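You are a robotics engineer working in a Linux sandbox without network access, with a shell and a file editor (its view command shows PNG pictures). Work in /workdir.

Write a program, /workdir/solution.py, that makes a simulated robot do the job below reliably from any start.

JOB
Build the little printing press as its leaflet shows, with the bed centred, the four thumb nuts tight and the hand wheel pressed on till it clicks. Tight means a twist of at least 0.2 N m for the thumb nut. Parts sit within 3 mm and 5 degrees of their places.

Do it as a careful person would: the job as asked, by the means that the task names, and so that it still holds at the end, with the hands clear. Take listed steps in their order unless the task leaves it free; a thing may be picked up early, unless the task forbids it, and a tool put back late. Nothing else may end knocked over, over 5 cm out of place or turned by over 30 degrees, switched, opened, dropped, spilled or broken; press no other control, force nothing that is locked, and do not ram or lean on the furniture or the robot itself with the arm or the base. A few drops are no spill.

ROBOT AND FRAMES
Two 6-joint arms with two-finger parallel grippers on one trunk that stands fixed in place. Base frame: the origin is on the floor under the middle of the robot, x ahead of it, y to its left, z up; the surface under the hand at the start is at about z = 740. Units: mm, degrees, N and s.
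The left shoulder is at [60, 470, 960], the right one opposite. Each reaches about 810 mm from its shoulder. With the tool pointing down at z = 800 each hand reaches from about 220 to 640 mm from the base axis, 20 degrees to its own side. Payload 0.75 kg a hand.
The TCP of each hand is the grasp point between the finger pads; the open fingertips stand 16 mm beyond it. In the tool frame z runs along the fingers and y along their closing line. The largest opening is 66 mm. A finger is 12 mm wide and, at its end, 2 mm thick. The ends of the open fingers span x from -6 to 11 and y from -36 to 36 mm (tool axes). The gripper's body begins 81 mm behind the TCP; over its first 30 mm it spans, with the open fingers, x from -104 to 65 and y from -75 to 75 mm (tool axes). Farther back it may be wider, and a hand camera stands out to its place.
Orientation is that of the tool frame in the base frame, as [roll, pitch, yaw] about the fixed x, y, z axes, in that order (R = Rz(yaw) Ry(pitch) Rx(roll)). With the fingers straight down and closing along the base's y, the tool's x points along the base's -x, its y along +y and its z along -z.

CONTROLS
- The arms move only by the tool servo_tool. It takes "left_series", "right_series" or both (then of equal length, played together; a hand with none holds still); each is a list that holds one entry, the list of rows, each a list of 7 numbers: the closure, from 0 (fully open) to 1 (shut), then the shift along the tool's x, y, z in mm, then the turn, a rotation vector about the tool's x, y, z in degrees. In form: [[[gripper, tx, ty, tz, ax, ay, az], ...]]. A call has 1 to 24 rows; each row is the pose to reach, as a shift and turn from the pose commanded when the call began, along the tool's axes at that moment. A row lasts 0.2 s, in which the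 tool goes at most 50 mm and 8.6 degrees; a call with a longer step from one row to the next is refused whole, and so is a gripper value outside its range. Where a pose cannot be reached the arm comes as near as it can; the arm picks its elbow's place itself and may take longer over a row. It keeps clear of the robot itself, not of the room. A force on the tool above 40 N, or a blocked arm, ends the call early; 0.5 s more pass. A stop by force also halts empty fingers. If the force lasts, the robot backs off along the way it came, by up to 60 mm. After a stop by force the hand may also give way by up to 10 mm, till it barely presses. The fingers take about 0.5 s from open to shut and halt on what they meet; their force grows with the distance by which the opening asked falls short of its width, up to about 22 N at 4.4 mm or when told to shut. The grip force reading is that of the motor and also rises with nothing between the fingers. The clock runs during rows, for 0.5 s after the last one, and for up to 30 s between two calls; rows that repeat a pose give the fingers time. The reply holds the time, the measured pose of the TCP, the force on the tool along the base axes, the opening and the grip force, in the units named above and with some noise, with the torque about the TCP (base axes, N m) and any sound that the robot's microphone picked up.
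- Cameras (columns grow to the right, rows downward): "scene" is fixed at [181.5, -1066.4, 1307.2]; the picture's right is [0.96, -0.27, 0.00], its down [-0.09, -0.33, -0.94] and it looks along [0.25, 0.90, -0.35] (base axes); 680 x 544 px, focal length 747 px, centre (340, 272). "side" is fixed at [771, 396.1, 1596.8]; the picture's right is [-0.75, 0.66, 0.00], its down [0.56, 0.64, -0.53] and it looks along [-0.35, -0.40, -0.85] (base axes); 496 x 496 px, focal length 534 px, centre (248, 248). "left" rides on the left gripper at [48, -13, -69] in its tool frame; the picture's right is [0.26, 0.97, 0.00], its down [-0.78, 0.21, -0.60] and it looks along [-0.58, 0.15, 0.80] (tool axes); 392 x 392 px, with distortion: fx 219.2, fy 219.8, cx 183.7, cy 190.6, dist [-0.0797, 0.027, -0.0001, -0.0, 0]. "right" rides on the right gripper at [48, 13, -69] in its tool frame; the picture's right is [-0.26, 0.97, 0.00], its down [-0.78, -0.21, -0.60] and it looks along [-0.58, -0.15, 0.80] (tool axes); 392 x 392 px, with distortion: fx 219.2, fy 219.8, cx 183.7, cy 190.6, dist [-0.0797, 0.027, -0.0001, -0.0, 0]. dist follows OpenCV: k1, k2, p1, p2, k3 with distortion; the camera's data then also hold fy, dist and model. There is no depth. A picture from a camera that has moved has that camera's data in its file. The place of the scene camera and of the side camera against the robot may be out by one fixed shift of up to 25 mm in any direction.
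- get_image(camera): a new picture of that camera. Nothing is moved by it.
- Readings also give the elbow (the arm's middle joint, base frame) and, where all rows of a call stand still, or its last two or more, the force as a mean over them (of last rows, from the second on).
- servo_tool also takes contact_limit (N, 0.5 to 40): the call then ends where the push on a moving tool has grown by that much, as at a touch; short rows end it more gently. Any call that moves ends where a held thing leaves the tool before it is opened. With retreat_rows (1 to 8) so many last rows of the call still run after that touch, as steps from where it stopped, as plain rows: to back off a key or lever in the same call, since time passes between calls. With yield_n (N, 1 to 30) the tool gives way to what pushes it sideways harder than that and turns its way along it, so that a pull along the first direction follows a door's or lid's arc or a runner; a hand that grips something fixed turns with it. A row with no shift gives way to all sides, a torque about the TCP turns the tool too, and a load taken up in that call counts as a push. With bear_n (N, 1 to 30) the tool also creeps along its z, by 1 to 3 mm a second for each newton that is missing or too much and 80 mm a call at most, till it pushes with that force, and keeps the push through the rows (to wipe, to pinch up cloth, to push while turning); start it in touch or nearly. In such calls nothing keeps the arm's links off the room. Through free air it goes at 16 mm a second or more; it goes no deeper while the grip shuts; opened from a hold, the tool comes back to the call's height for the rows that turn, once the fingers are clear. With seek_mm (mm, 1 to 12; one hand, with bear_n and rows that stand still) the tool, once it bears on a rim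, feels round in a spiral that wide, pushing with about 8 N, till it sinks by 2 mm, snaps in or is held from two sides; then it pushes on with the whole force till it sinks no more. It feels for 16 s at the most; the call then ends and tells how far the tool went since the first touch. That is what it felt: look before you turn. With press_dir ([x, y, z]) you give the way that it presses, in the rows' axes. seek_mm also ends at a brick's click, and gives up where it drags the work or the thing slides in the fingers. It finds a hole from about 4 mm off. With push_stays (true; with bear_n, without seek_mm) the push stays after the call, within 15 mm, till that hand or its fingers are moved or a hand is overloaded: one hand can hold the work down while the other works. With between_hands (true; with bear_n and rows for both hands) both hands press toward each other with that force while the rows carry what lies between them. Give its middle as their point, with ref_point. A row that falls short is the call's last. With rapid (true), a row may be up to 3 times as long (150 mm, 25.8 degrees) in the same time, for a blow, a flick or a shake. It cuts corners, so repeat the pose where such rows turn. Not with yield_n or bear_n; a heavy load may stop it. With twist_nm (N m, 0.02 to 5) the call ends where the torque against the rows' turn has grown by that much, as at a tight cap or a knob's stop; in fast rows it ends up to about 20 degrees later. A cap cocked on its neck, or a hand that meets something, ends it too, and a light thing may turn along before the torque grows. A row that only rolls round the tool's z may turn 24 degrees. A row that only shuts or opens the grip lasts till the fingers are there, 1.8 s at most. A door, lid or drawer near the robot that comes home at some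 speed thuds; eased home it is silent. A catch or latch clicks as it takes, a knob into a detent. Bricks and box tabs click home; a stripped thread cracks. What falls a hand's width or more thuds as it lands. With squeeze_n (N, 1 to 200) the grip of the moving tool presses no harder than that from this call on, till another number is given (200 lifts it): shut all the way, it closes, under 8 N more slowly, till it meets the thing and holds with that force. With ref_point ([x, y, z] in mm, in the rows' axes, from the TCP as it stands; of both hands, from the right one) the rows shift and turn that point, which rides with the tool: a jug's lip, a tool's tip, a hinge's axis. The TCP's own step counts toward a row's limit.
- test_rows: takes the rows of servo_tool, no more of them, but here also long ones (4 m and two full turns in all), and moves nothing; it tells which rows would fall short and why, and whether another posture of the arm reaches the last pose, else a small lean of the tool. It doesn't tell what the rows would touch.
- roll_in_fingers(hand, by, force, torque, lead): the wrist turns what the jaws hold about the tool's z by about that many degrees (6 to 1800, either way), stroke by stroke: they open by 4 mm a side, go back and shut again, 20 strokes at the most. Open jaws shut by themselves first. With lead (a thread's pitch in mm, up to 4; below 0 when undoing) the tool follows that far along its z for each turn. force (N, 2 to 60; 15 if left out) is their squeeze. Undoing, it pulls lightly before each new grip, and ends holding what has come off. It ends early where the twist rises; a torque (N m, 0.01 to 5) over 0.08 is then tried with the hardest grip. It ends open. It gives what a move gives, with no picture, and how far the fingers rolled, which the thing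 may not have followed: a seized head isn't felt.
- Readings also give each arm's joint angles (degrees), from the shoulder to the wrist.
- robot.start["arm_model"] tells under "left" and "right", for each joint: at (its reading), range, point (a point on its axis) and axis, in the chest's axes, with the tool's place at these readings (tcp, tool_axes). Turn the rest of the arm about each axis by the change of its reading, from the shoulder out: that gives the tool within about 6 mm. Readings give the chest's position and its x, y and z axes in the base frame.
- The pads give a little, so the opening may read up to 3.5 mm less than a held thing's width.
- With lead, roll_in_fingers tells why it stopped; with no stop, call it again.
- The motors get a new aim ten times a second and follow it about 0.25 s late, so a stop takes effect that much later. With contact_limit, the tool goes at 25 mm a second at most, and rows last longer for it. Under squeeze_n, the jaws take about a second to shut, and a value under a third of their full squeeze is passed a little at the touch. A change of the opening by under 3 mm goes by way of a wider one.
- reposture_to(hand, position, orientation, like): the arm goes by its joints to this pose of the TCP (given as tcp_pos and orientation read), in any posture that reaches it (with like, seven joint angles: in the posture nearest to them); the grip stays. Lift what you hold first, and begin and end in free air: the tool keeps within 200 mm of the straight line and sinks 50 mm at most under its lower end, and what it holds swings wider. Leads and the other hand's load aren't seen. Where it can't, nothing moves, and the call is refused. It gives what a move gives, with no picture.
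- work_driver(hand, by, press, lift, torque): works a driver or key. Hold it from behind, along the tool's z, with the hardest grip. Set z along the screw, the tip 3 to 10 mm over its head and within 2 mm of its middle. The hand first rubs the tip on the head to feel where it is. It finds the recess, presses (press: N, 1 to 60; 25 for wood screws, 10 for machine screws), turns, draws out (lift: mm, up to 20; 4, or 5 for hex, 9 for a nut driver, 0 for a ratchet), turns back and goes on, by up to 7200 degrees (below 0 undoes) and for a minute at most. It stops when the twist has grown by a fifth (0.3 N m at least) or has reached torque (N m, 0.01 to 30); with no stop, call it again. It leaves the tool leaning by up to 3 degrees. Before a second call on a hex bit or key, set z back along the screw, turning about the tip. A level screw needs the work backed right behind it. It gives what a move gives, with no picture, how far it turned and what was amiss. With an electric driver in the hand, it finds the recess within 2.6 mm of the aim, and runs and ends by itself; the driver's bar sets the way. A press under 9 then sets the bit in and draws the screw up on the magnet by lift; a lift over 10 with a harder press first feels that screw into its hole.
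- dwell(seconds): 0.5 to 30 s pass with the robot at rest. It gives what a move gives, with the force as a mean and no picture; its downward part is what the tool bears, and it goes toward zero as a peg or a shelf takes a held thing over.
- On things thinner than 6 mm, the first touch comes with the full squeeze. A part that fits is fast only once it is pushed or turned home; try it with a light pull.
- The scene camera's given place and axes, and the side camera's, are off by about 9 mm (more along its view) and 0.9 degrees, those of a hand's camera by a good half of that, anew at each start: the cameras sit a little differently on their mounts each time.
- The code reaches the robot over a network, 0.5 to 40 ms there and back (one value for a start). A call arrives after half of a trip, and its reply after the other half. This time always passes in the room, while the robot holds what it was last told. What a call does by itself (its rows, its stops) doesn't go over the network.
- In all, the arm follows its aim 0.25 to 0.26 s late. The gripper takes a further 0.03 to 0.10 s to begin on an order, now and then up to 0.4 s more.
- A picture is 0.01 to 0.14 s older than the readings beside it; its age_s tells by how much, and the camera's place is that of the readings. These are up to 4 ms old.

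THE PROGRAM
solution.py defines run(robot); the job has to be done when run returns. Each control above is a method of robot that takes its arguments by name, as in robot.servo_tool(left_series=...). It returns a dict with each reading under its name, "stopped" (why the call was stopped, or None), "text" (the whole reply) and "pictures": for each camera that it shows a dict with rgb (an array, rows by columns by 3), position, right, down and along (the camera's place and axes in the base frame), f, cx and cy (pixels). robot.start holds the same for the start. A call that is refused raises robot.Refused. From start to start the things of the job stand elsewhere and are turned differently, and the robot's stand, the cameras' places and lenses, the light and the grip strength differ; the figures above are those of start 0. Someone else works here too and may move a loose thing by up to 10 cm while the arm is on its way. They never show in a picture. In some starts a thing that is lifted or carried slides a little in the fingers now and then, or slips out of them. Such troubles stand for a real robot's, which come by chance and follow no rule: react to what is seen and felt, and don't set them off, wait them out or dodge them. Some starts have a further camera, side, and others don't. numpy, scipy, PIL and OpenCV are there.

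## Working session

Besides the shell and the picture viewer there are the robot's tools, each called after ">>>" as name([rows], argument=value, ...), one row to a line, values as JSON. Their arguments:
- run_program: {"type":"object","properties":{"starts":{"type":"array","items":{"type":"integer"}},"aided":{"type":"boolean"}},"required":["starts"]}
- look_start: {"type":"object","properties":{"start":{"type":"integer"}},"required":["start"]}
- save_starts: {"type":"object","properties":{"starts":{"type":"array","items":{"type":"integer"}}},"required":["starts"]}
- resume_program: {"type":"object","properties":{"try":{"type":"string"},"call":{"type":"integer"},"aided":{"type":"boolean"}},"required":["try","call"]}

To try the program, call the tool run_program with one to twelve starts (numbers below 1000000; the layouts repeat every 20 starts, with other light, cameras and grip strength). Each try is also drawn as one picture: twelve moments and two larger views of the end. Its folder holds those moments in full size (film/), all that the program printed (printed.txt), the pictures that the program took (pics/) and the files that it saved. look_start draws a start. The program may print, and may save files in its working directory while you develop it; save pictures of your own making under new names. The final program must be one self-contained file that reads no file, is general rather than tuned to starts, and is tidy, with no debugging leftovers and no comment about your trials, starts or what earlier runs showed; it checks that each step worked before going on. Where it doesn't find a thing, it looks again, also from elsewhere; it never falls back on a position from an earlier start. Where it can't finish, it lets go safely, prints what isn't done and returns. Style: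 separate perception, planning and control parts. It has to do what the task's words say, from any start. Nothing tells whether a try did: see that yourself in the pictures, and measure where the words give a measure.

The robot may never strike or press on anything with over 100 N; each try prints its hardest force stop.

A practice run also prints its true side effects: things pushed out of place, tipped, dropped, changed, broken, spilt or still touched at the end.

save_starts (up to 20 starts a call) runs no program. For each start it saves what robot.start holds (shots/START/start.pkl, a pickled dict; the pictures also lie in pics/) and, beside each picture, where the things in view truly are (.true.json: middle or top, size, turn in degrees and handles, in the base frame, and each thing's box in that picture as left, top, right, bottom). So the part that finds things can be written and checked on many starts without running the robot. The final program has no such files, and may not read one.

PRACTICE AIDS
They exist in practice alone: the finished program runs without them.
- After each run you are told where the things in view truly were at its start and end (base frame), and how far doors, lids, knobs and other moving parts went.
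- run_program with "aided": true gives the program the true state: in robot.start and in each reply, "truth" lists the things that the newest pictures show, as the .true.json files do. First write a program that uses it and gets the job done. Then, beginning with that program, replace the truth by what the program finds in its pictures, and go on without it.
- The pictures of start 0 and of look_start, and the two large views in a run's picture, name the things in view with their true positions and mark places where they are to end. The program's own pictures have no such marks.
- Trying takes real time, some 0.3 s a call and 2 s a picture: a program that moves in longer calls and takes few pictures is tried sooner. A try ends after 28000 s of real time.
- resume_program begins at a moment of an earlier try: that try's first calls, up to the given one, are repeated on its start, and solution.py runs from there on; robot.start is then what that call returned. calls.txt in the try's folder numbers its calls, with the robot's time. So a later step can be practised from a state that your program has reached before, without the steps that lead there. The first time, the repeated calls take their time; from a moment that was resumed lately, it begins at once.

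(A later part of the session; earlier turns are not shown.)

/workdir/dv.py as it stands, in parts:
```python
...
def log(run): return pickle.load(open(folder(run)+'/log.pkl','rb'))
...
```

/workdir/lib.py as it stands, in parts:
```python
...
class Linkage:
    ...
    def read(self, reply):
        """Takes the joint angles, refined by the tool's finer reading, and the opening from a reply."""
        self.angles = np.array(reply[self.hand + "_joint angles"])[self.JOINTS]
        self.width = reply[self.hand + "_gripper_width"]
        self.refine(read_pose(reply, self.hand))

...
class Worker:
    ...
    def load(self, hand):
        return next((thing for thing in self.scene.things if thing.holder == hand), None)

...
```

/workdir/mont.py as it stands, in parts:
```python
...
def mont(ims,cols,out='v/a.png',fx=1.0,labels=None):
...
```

View /workdir/runs/031_start158/film.png

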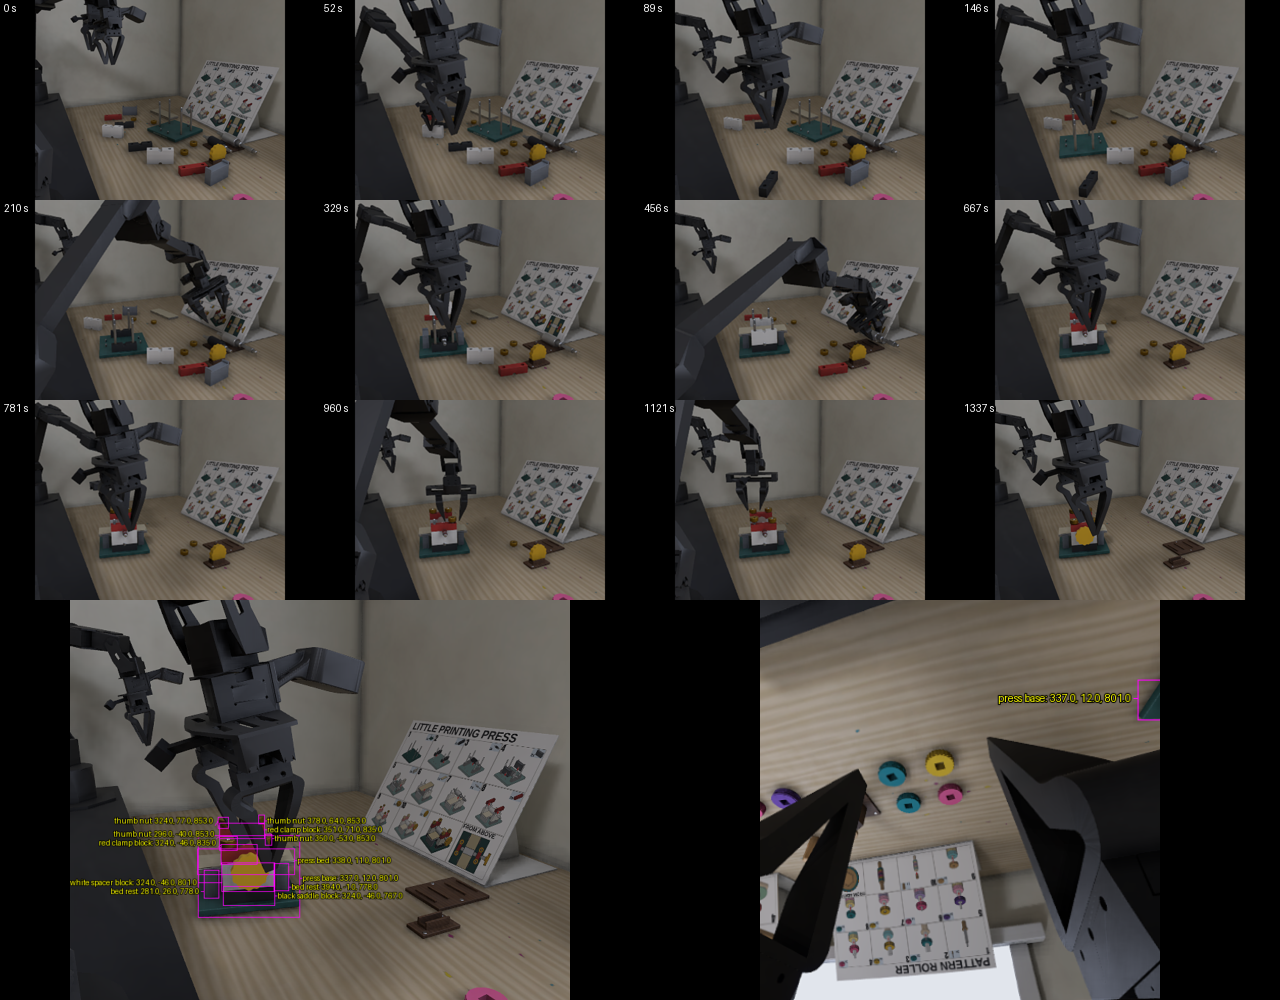

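```bash
cd /workdir && ls runs/031_start158/pics | sed -n '1,12p' | tr '\n' ' '; cat runs/031_start158/pics/$(ls runs/031_start158/pics | grep json | sed -n 20p) | cut -c1-500; cat mont.py; cat > z5.py <<'E'
"""z5.py RUN: last right-hand and last picture of each try"""
import sys,glob,cv2,numpy as np,mont
ims=[];lab=[]
for d in sorted(glob.glob(f'runs/{sys.argv[1]}_start*')):
    R=sorted(glob.glob(d+'/pics/*_right.png'),key=lambda f:int(f.split('/')[-1].split('_')[0]))
    ims.append(np.ascontiguousarray(cv2.resize(cv2.imread(R[-1]),None,fx=1.2,fy=1.2)[::-1,::-1]));lab.append(d[-3:])
mont.mont(ims,4,labels=lab)
E
python z5.py 031
```

```text
000_left.json 000_left.png 000_right.json 000_right.png 000_scene.json 000_scene.png 000_side.json 000_side.png 003_left.json 003_left.png 006_left.json 006_left.png {"position": [283.4, 128.0, 887.3], "right": [0.3873, 0.9219, 0.0059], "down": [0.7258, -0.3088, 0.6146], "along": [0.5685, -0.2338, -0.7888], "f": 219.2, "cx": 183.7, "cy": 190.6, "fy": 219.8, "dist": [-0.0797, 0.027, -0.0001, -0.0, 0], "model": "radial", "age_s": 0.037}
import cv2,numpy as np,pickle,sys
def mont(ims,cols,out='v/a.png',fx=1.0,labels=None):
    ims=[cv2.resize(i,None,fx=fx,fy=fx,interpolation=cv2.INTER_CUBIC) for i in ims]
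    H=max(i.shape[0] for i in ims);W=max(i.shape[1] for i in ims)
    rows=-(-len(ims)//cols);o=np.zeros((rows*H,cols*W,3),np.uint8)
    for k,i in enumerate(ims):
        i=i.copy()
        if labels is not None: cv2.putText(i,str(labels[k]),(3,16),0,.55,(0,255,255),1)
        o[k//cols*H:k//cols*H+i.shape[0],k%cols*W:k%cols*W+i.shape[1]]=i
    cv2.imwrite(out,o)
def up(rgb,gain=True):
    im=rgb[::-1,::-1,::-1] if rgb.shape[0]==392 else rgb[:,:,::-1]
    im=im.astype(np.float32)
    if gain: im=255*(np.clip(im/np.percentile(im,99.5),0,1))**.75
    return np.ascontiguousarray(im.astype(np.uint8))
if __name__=='__main__':
    L=pickle.load(open(sys.argv[1]+'/log.pkl','rb'));P=[e for e in L if e['kind']=='pic']
    idx=eval(sys.argv[2]) if len(sys.argv)>2 else range(len(P))
    idx=[i for i in idx if i<len(P)]
    mont([up(P[i]['pic']['rgb']) for i in idx],int(sys.argv[3]) if len(sys.argv)>3 else 5,fx=float(sys.argv[4]) if len(sys.argv)>4 else 1,labels=idx)
```

View /workdir/v/a.png

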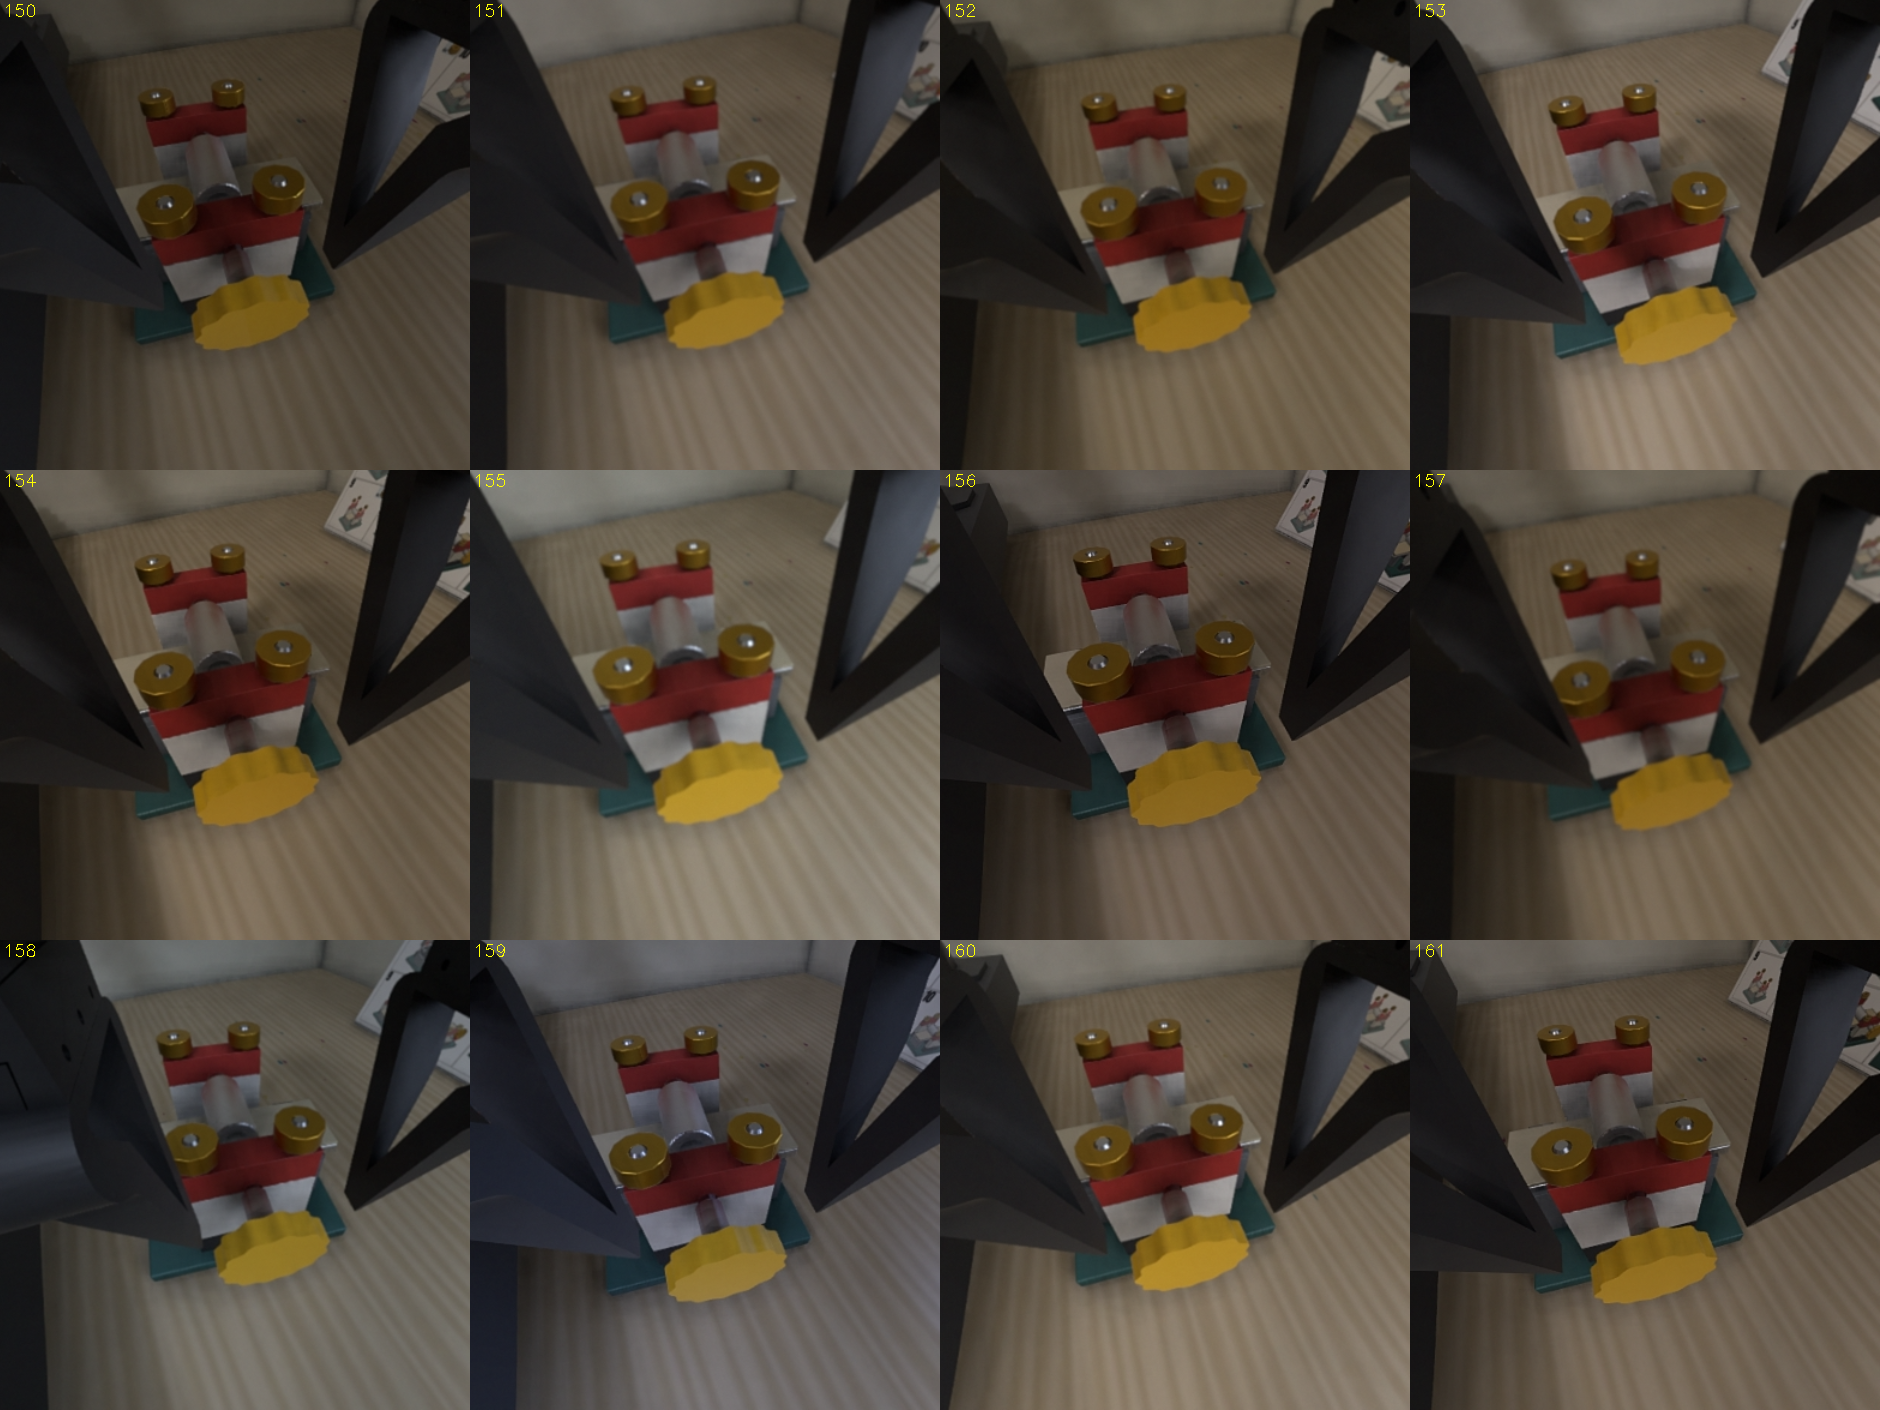

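```bash
cd /workdir && cat > pj.py <<'E'
"""pj.py RUNDIR [t0 t1]: tool places at each picture of a tidy run"""
import sys,glob,json,numpy as np
d=sys.argv[1];t0,t1=(float(sys.argv[2]),float(sys.argv[3])) if len(sys.argv)>2 else (0,1e9)
clock={int(l.split()[0]):float(l.split()[1]) for l in open(d+'/calls.txt')}
out=[]
for f in sorted(glob.glob(d+'/pics/*.json'),key=lambda f:int(f.split('/')[-1].split('_')[0])):
    n=int(f.split('/')[-1].split('_')[0]);h=f.split('_')[-1][0]
    if not n: continue
    j=json.load(open(f));s=1 if h=='l' else -1
    C=np.array([j['right'],j['down'],j['along']]).T;M=np.array([[.26*s,.97,0],[-.78,.21*s,-.6],[-.58,.15*s,.8]]).T
    p=j['position']-C@M.T@[48,-13*s,-69]
    if t0<=clock.get(n,0)<=t1: out.append(f"{n}{h}@{clock.get(n,0):.0f}({p[0]:.0f},{p[1]:.0f},{p[2]:.0f})")
print(' '.join(out))
E
python pj.py runs/031_start158 38 1400
```

```text
25r@38(549,-151,900) 27r@42(550,-260,910) 29r@46(481,-310,918) 32r@50(337,-297,929) 34r@52(364,-63,850) 38l@57(327,108,833) 40l@59(331,107,815) 45l@65(331,109,820) 47l@69(280,230,827) 53l@76(280,228,829) 57r@82(383,-41,814) 60r@84(386,-43,792) 66r@95(384,-41,797) 68r@100(275,-228,799) 75r@114(279,-220,808) 79l@122(523,105,904) 85r@134(563,-28,911) 96l@146(322,85,923) 101r@150(303,-50,923) 105l@154(404,186,823) 107l@158(403,186,798) 112l@164(400,187,805) 114l@168(349,68,912) 116l@171(352,66,903) 137l@194(353,66,823) 140r@199(278,-223,820) 143r@202(280,-224,795) 147r@211(279,-222,801) 149r@212(325,-46,907) 152r@216(324,-46,898) 171r@236(324,-48,818) 175r@245(588,-163,816) 177r@246(598,-163,792) 185r@258(612,-168,794) 188r@261(321,-3,907) 190r@262(326,-2,802) 201r@271(305,8,817) 204l@276(485,353,833) 206l@280(487,354,810) 212l@286(483,354,820) 214l@291(388,2,924) 216l@294(395,-3,821) 224l@301(394,-4,820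) 235l@315(391,-2,834) 239r@320(498,-298,834) 241r@322(499,-298,809) 246r@327(498,-298,812) 248r@329(282,27,920) 250r@332(279,27,815) 259r@346(279,28,834) 262l@348(277,231,844) 264l@350(282,231,820) 270l@356(279,233,826) 272l@358(352,68,932) 274l@359(354,65,927) 291l@378(352,68,869) 294r@384(404,-150,839) 296r@386(406,-152,814) 303r@397(403,-152,817) 305r@399(324,-48,926) 307r@402(325,-46,919) 335r@439(326,-45,865) 339l@442(634,282,814) 341l@445(633,278,788) 347l@451(632,282,783) 349l@453(327,10,903) 351l@455(331,8,832) 363l@468(329,7,853) 365l@470(325,29,890) 368r@472(649,-160,815) 370r@478(662,-158,799) 377r@485(649,-156,821) 379r@489(661,-157,801) 385r@493(647,-168,819) 387r@495(659,-168,800) 395r@507(673,-170,794) 397r@508(330,-3,920) 399r@512(336,-1,855) 410r@522(331,2,879) 413l@526(387,315,824) 415l@528(390,316,797) 421l@539(391,318,804) 423l@540(355,68,907) 425l@541(354,66,899) 435l@552(352,67,895) 438r@555(462,-242,818) 441r@557(463,-243,795) 445r@561(461,-244,798) 447r@563(326,-51,909) 449r@566(326,-48,898) 463r@588(326,-49,890) 467l@594(467,256,814) 469l@599(470,255,792) 475l@609(468,255,793) 477l@610(374,58,901) 479l@614(379,62,892) 489l@640(380,64,910) 492l@645(380,63,915) 502l@661(379,58,873) 509l@668(379,60,872) 517l@675(377,61,870) 522l@681(378,62,870) 530l@688(379,59,870) 540l@700(378,57,870) 548l@708(378,60,866) 562l@733(381,59,867) 574l@752(379,57,907) 576l@755(532,175,817) 578l@757(531,175,788) 584l@771(533,175,794) 586l@773(324,72,905) 588l@780(324,73,895) 597l@803(323,73,913) 600l@806(323,73,917) 606l@812(321,73,872) 611l@817(321,74,869) 620l@826(324,72,871) 627l@832(325,74,869) 635l@841(325,73,868) 644l@849(325,73,867) 652l@856(322,73,866) 665l@870(326,70,867) 678l@886(326,70,867) 690l@898(326,70,867) 702l@914(326,70,865) 710l@927(322,72,867) 724l@953(327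,72,908) 727r@959(493,-140,812) 729r@964(496,-139,783) 734r@971(496,-137,790) 736r@975(348,-52,900) 738r@986(350,-51,892) 745r@1005(350,-50,892) 758r@1020(350,-58,910) 761r@1023(351,-56,914) 768r@1029(347,-51,871) 774r@1036(344,-55,870) 780r@1041(345,-53,869) 786r@1047(346,-53,867) 792r@1054(346,-53,868) 798r@1059(346,-53,868) 806r@1067(350,-51,864) 820r@1092(350,-49,864) 832r@1105(349,-49,864) 839r@1113(347,-54,864) 853r@1127(350,-50,865) 866r@1149(349,-49,903) 869r@1155(554,-96,814) 871r@1159(551,-96,784) 877r@1170(546,-98,782) 880r@1175(354,-203,789) 885r@1186(352,-204,797) 887r@1187(350,-213,813) 889r@1200(350,-214,785) 894r@1206(352,-213,794) 896r@1212(293,-38,897) 898r@1213(294,-38,890) 907r@1223(295,-38,909) 910r@1226(295,-37,912) 919r@1234(293,-41,869) 925r@1241(292,-39,869) 930r@1246(293,-39,869) 936r@1252(290,-40,868) 944r@1260(292,-40,865) 952r@1269(292,-41,864) 958r@1277(292,-38,864) 971r@1291(295,-36,864) 979r@1299(291,-40,864) 993r@1315(294,-36,864) 1001r@1320(291,-41,864)
```

```bash
cd /workdir && cat > pv.py <<'E'
"""pv.py RUNDIR cols fx n n n: pictures of a tidy run"""
import sys,glob,cv2,mont
ims=[mont.up(cv2.imread(glob.glob(f'{sys.argv[1]}/pics/{int(n):03d}_*.png')[0])[...,::-1]) for n in sys.argv[4:]]
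mont.mont(ims,int(sys.argv[2]),fx=float(sys.argv[3]),labels=sys.argv[4:])
E
python pv.py runs/031_start158 4 1.15 368 370 377 379 385 387 395 397; sed -n '345,385p' runs/031_start158/calls.txt | awk '{printf "%s@%s%s ",$1,$2,($4=="get_image"?"*":"")}'; echo; tail -2 runs/031_start158/calls.txt; ls runs/031_start158/pics | sort -n | tail -2
```

```text
345@449.6 346@449.6* 347@450.7 348@452.4 349@453.1 350@453.9 351@454.8 352@456.1 353@456.1* 354@460.2 355@460.2* 356@462.6 357@462.6* 358@464.1 359@465.0 360@465.8 361@466.5 362@467.2 363@467.9 364@468.9 365@469.8 366@470.7 367@472.1 368@472.1* 369@475.9 370@478.5 371@478.5* 372@479.9 373@479.9* 374@481.9 375@482.6 376@484.0 377@485.3 378@485.3* 379@488.9 380@488.9* 381@490.1 382@490.1* 383@491.5 384@492.2 385@493.2 
1012 1333.8 s servo_tool
1013 1336.8 s servo_tool
1072_left.json
1072_left.png
```

```bash
cd /workdir && cat > z3.py <<'E'
from dv import *
for d in sorted(glob.glob('runs/028_*')+glob.glob('runs/030_*')):
    L=pickle.load(open(d+'/log.pkl','rb'))
    R=[r for n,k,r in L if r.get('right_tcp_pos') is not None and r['right_tcp_pos'][0]>645 and r['right_tcp_pos'][2]<830]
    if R:
        r=max(R,key=lambda r:np.linalg.norm(r['right_force']))
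        print(d[-3:],len(R),'maxF',round(np.linalg.norm(r['right_force'])),r['right_force'],r['right_tcp_pos'],'min elbow',min(r['right_joint angles'][3] for r in R),[ (r['stopped'] or '')[:70] for r in R if r['stopped']])
E
python z3.py
```

```text
114 4 maxF 29 [24.1, 12.1, -10.9] [662.9, -150.5, 792.5] min elbow 45.3 []
115 5 maxF 31 [25.0, 14.2, -11.5] [663.8, -148.6, 793.5] min elbow 47.4 []
116 5 maxF 26 [-22.3, -9.6, 10.4] [667.7, -156.9, 767.1] min elbow 45.1 []
117 6 maxF 32 [-28.0, -13.7, 6.7] [670.3, -148.5, 776.2] min elbow 42.9 []
118 7 maxF 30 [25.7, 11.8, -10.6] [667.1, -159.7, 798.6] min elbow 48.0 []
119 7 maxF 34 [29.8, 13.8, -8.2] [668.7, -161.3, 800.3] min elbow 45.6 ['stopped in row 1 (right hand): the force on the tool passed its limit ']
120 7 maxF 28 [-23.4, -11.4, 9.0] [672.0, -153.8, 772.7] min elbow 43.6 []
121 8 maxF 28 [-24.3, -12.3, 5.0] [668.8, -144.5, 771.2] min elbow 41.8 []
122 8 maxF 31 [-25.9, -13.4, 9.5] [670.7, -149.1, 774.3] min elbow 40.7 []
123 6 maxF 34 [-29.7, -14.4, 9.3] [671.4, -159.2, 769.0] min elbow 44.5 []
124 7 maxF 26 [21.8, 10.5, -10.5] [667.4, -156.1, 798.2] min elbow 48.0 []
125 6 maxF 25 [-22.5, -10.7, 3.4] [673.2, -157.4, 774.3] min elbow 43.1 []
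138 10 maxF 31 [26.1, 12.0, -10.9] [667.9, -161.3, 796.7] min elbow 43.6 []
139 7 maxF 31 [-27.3, -12.2, 8.0] [675.4, -157.8, 774.6] min elbow 43.1 []
140 5 maxF 24 [-21.8, -9.3, 4.4] [670.8, -153.3, 773.8] min elbow 44.6 []
141 13 maxF 27 [-22.1, -11.8, 9.9] [665.7, -147.8, 772.4] min elbow 44.4 []
142 7 maxF 31 [25.7, 13.3, -11.3] [667.1, -154.0, 792.4] min elbow 44.3 []
143 13 maxF 31 [-26.8, -12.4, 10.8] [668.8, -157.8, 767.2] min elbow 39.4 []
144 13 maxF 28 [22.5, 12.0, -10.9] [664.2, -159.1, 799.9] min elbow 49.8 []
146 19 maxF 26 [23.3, 9.4, -6.3] [651.6, -161.0, 824.3] min elbow 33.5 []
147 7 maxF 27 [21.6, 12.1, -11.3] [665.6, -160.8, 786.6] min elbow 42.8 []
148 7 maxF 33 [-26.9, -14.5, 13.1] [667.5, -142.1, 774.6] min elbow 46.9 []
149 4 maxF 33 [27.9, 13.9, -11.1] [666.8, -155.9, 792.3] min elbow 42.5 []
```

View /workdir/v/a.png

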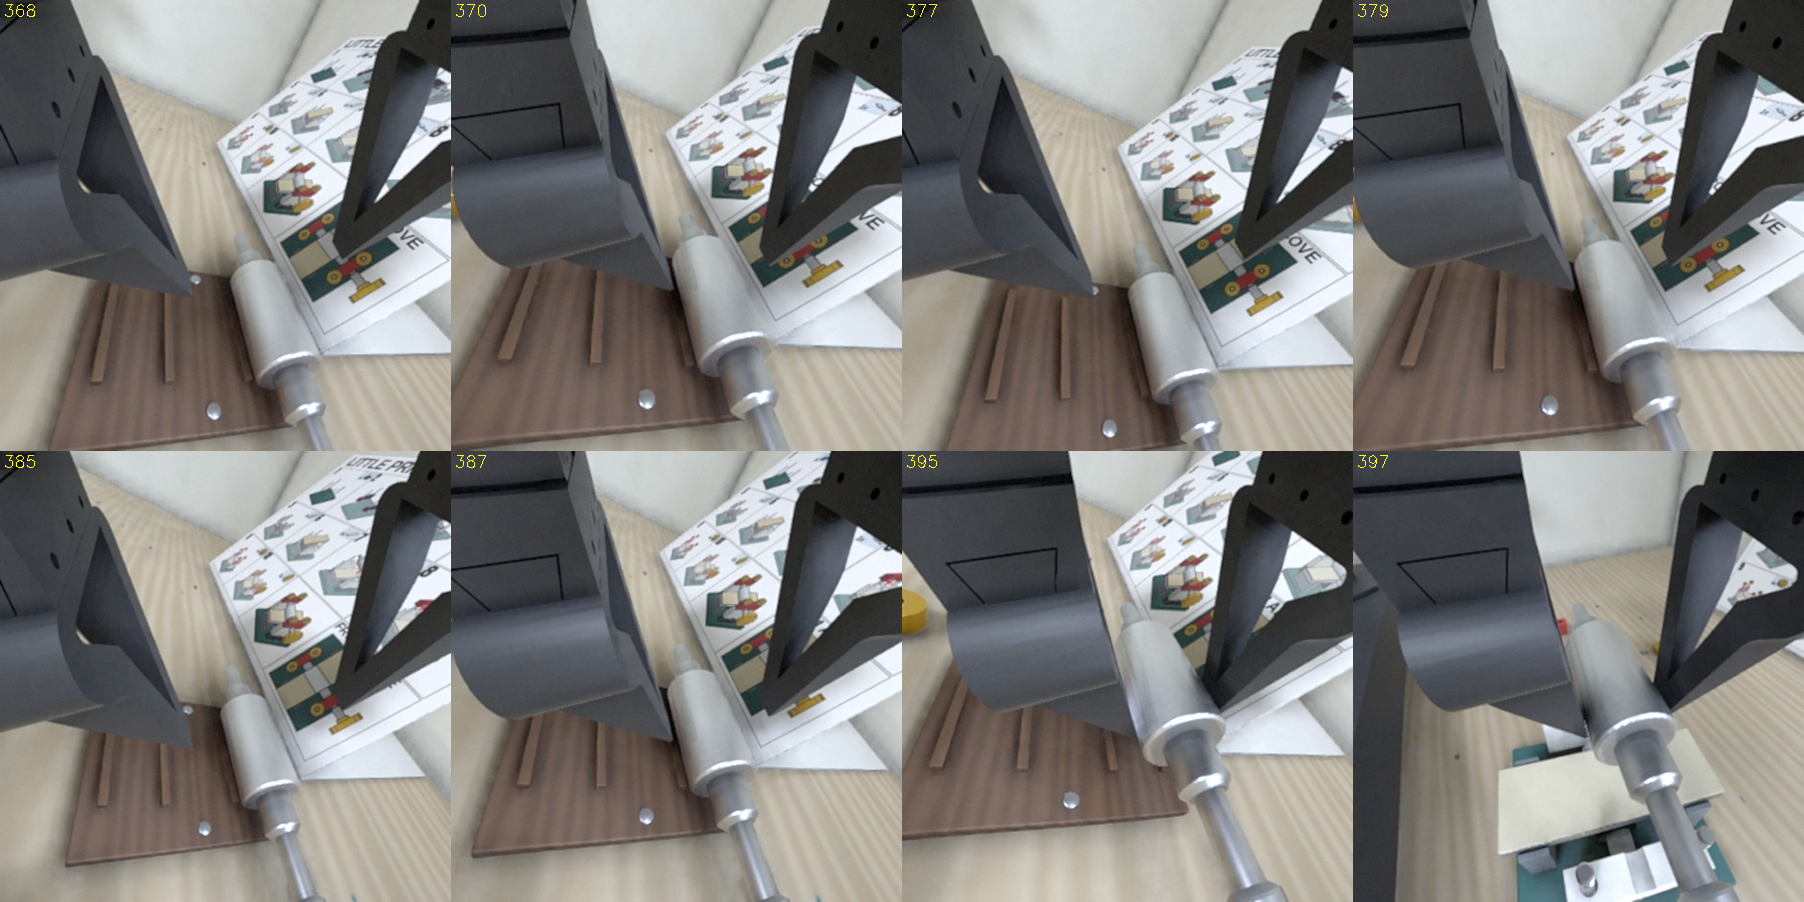

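```bash
cd /workdir && python - <<'E'
import glob,re
for d in sorted(glob.glob('runs/02[5678]_*')+glob.glob('runs/030_*')):
    try: L=open(d+'/notes.txt').read().splitlines()
    except: continue
    out=[];cur=[]
    for l in L:
        if l.startswith('   wring'):
            v=[float(x) for x in re.findall(r'-?\d+\.\d+',l.split(']')[0])];cur.append(f'{max(v):.2f}')
        if l.startswith('tight'): out.append('/'.join(cur));cur=[]
    if out: print(d[5:8]+':'+d.split('start')[1],' '.join(out),end=' | ')
E
echo; grep -h -E "wring|stroke" runs/028_start119/notes.txt | cut -c1-150 | head -24
```

```text
025:78 0.29/0.33 0.26/0.32 0.35 0.34 | 025:80 0.34 0.48 0.35 0.44 | 025:81 0.27/0.35 0.29/0.37 0.33 0.41 | 025:83 0.42 0.42 0.44 0.43 | 025:86 0.32/0.40 0.24/0.36 0.46 0.41 | 025:87 0.46 0.41 0.42 0.43 | 025:88 0.30/0.31 0.41 0.42 0.35 | 025:89 0.36 0.50 0.30/0.32 0.30/0.28/0.29 | 026:101 0.46 | 026:93 0.33 | 026:94 0.36 | 026:95 0.41 | 026:96 0.25/0.27/0.29 | 026:98 0.41 | 027:102 0.42 0.41 0.41 0.42 | 027:103 0.43 0.34 0.41 0.35 | 027:104 0.43 0.32/0.41 0.47 0.30/0.32 | 027:106 0.41 0.42 0.43 0.35 | 027:109 0.45 0.35 0.40 0.34 | 027:110 0.47 0.43 0.43 0.51 | 027:111 0.40 0.38 0.45 0.33 | 027:112 0.36 0.38 0.47 0.45 | 027:113 0.47 0.43 0.29/0.41 0.35 | 028:114 0.40 0.28/0.45 0.44 0.41 | 028:115 0.44 0.45 0.49 0.42 | 028:116 0.40 0.34 0.37 0.41 | 028:117 0.42 0.42 0.35 0.40 | 028:118 0.42 0.45 0.36 0.41 | 028:119 0.44 0.41 0.37 0.48 | 028:120 0.29/0.41 0.35 0.48 0.54 | 028:121 0.41 0.34 0.45 0.37 | 028:122 0.46 0.34 0.41 0.43 | 028:123 0.44 0.31/0.34 0.34 0.49 | 028:124 0.42 0.30/0.38 0.34 0.45 | 028:125 0.44 0.52 0.47 0.44 | 030:138 0.39 | 030:139 0.31/0.49 | 030:140 0.34 | 030:141 0.32/0.34 | 030:142 0.46 | 030:143 0.35 | 030:144 0.28/0.37 | 030:146 0.45 | 030:147 0.43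 | 030:148 0.32/0.32 | 030:149 0.41 | 
   stroke -165 165 [ 0.  -0.1  8. ] -0.01 25.7 
   stroke -160 164 [ 0.1 -0.   7.2] 0.0 25.4 
   stroke -159 165 [ 0.1 -0.   6.1] -0.03 25.3 
   stroke -160 165 [ 0.1 -0.   5. ] 0.04 25.3 
   stroke -159 164 [ 0.2 -0.   3.9] 0.05 25.7 
   stroke -170 165 [ 0.2 -0.   2.9] 0.02 25.3 
   stroke -170 47 [0.2 0.  2.1] -0.25 25.1 stopped in row 6 (left hand): the torque grew by the amount 
   wring [0.34, 0.44] None
   stroke -164 165 [ 0.1 -0.2  8.1] 0.01 25.4 
   stroke -163 164 [ 0.1 -0.2  7. ] 0.08 25.4 
   stroke -159 164 [ 0.1 -0.2  5.8] -0.02 25.4 
   stroke -159 164 [ 0.1 -0.2  4.9] 0.07 25.6 
   stroke -156 164 [ 0.1 -0.2  3.7] 0.03 25.7 
   stroke -163 165 [ 0.1 -0.2  2.6] 0.07 25.3 
   stroke -166 59 [ 0.1 -0.2  1.7] -0.18 25.1 stopped in row 7 (left hand): the torque grew by the amount 
   wring [0.26, 0.16, 0.18, 0.18, 0.26, 0.27, 0.41] None
   stroke -164 165 [ 0.2 -0.3  7.9] -0.03 26.0 
   stroke -164 165 [ 0.1 -0.3  6.7] 0.01 25.8 
   stroke -165 164 [ 0.1 -0.3  5.5] 0.03 25.7 
   stroke -165 165 [ 0.1 -0.3  4.5] -0.01 26.0 
   stroke -165 165 [ 0.1 -0.3  3.4] 0.04 25.8 
   stroke -165 165 [ 0.1 -0.3  2.3] 0.07 25.8 
   stroke -169 51 [ 0.1 -0.3  1.2] -0.3 25.0 stopped in row 7 (right hand): the torque grew by the amount
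   wring [0.33, 0.37, 0.35, 0.21, 0.14, 0.11, 0.14] None
```

```bash
cd /workdir; python pv.py runs/031_start158 4 1.15 652 665 678 690 702 710 724 853
```

```text
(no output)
```

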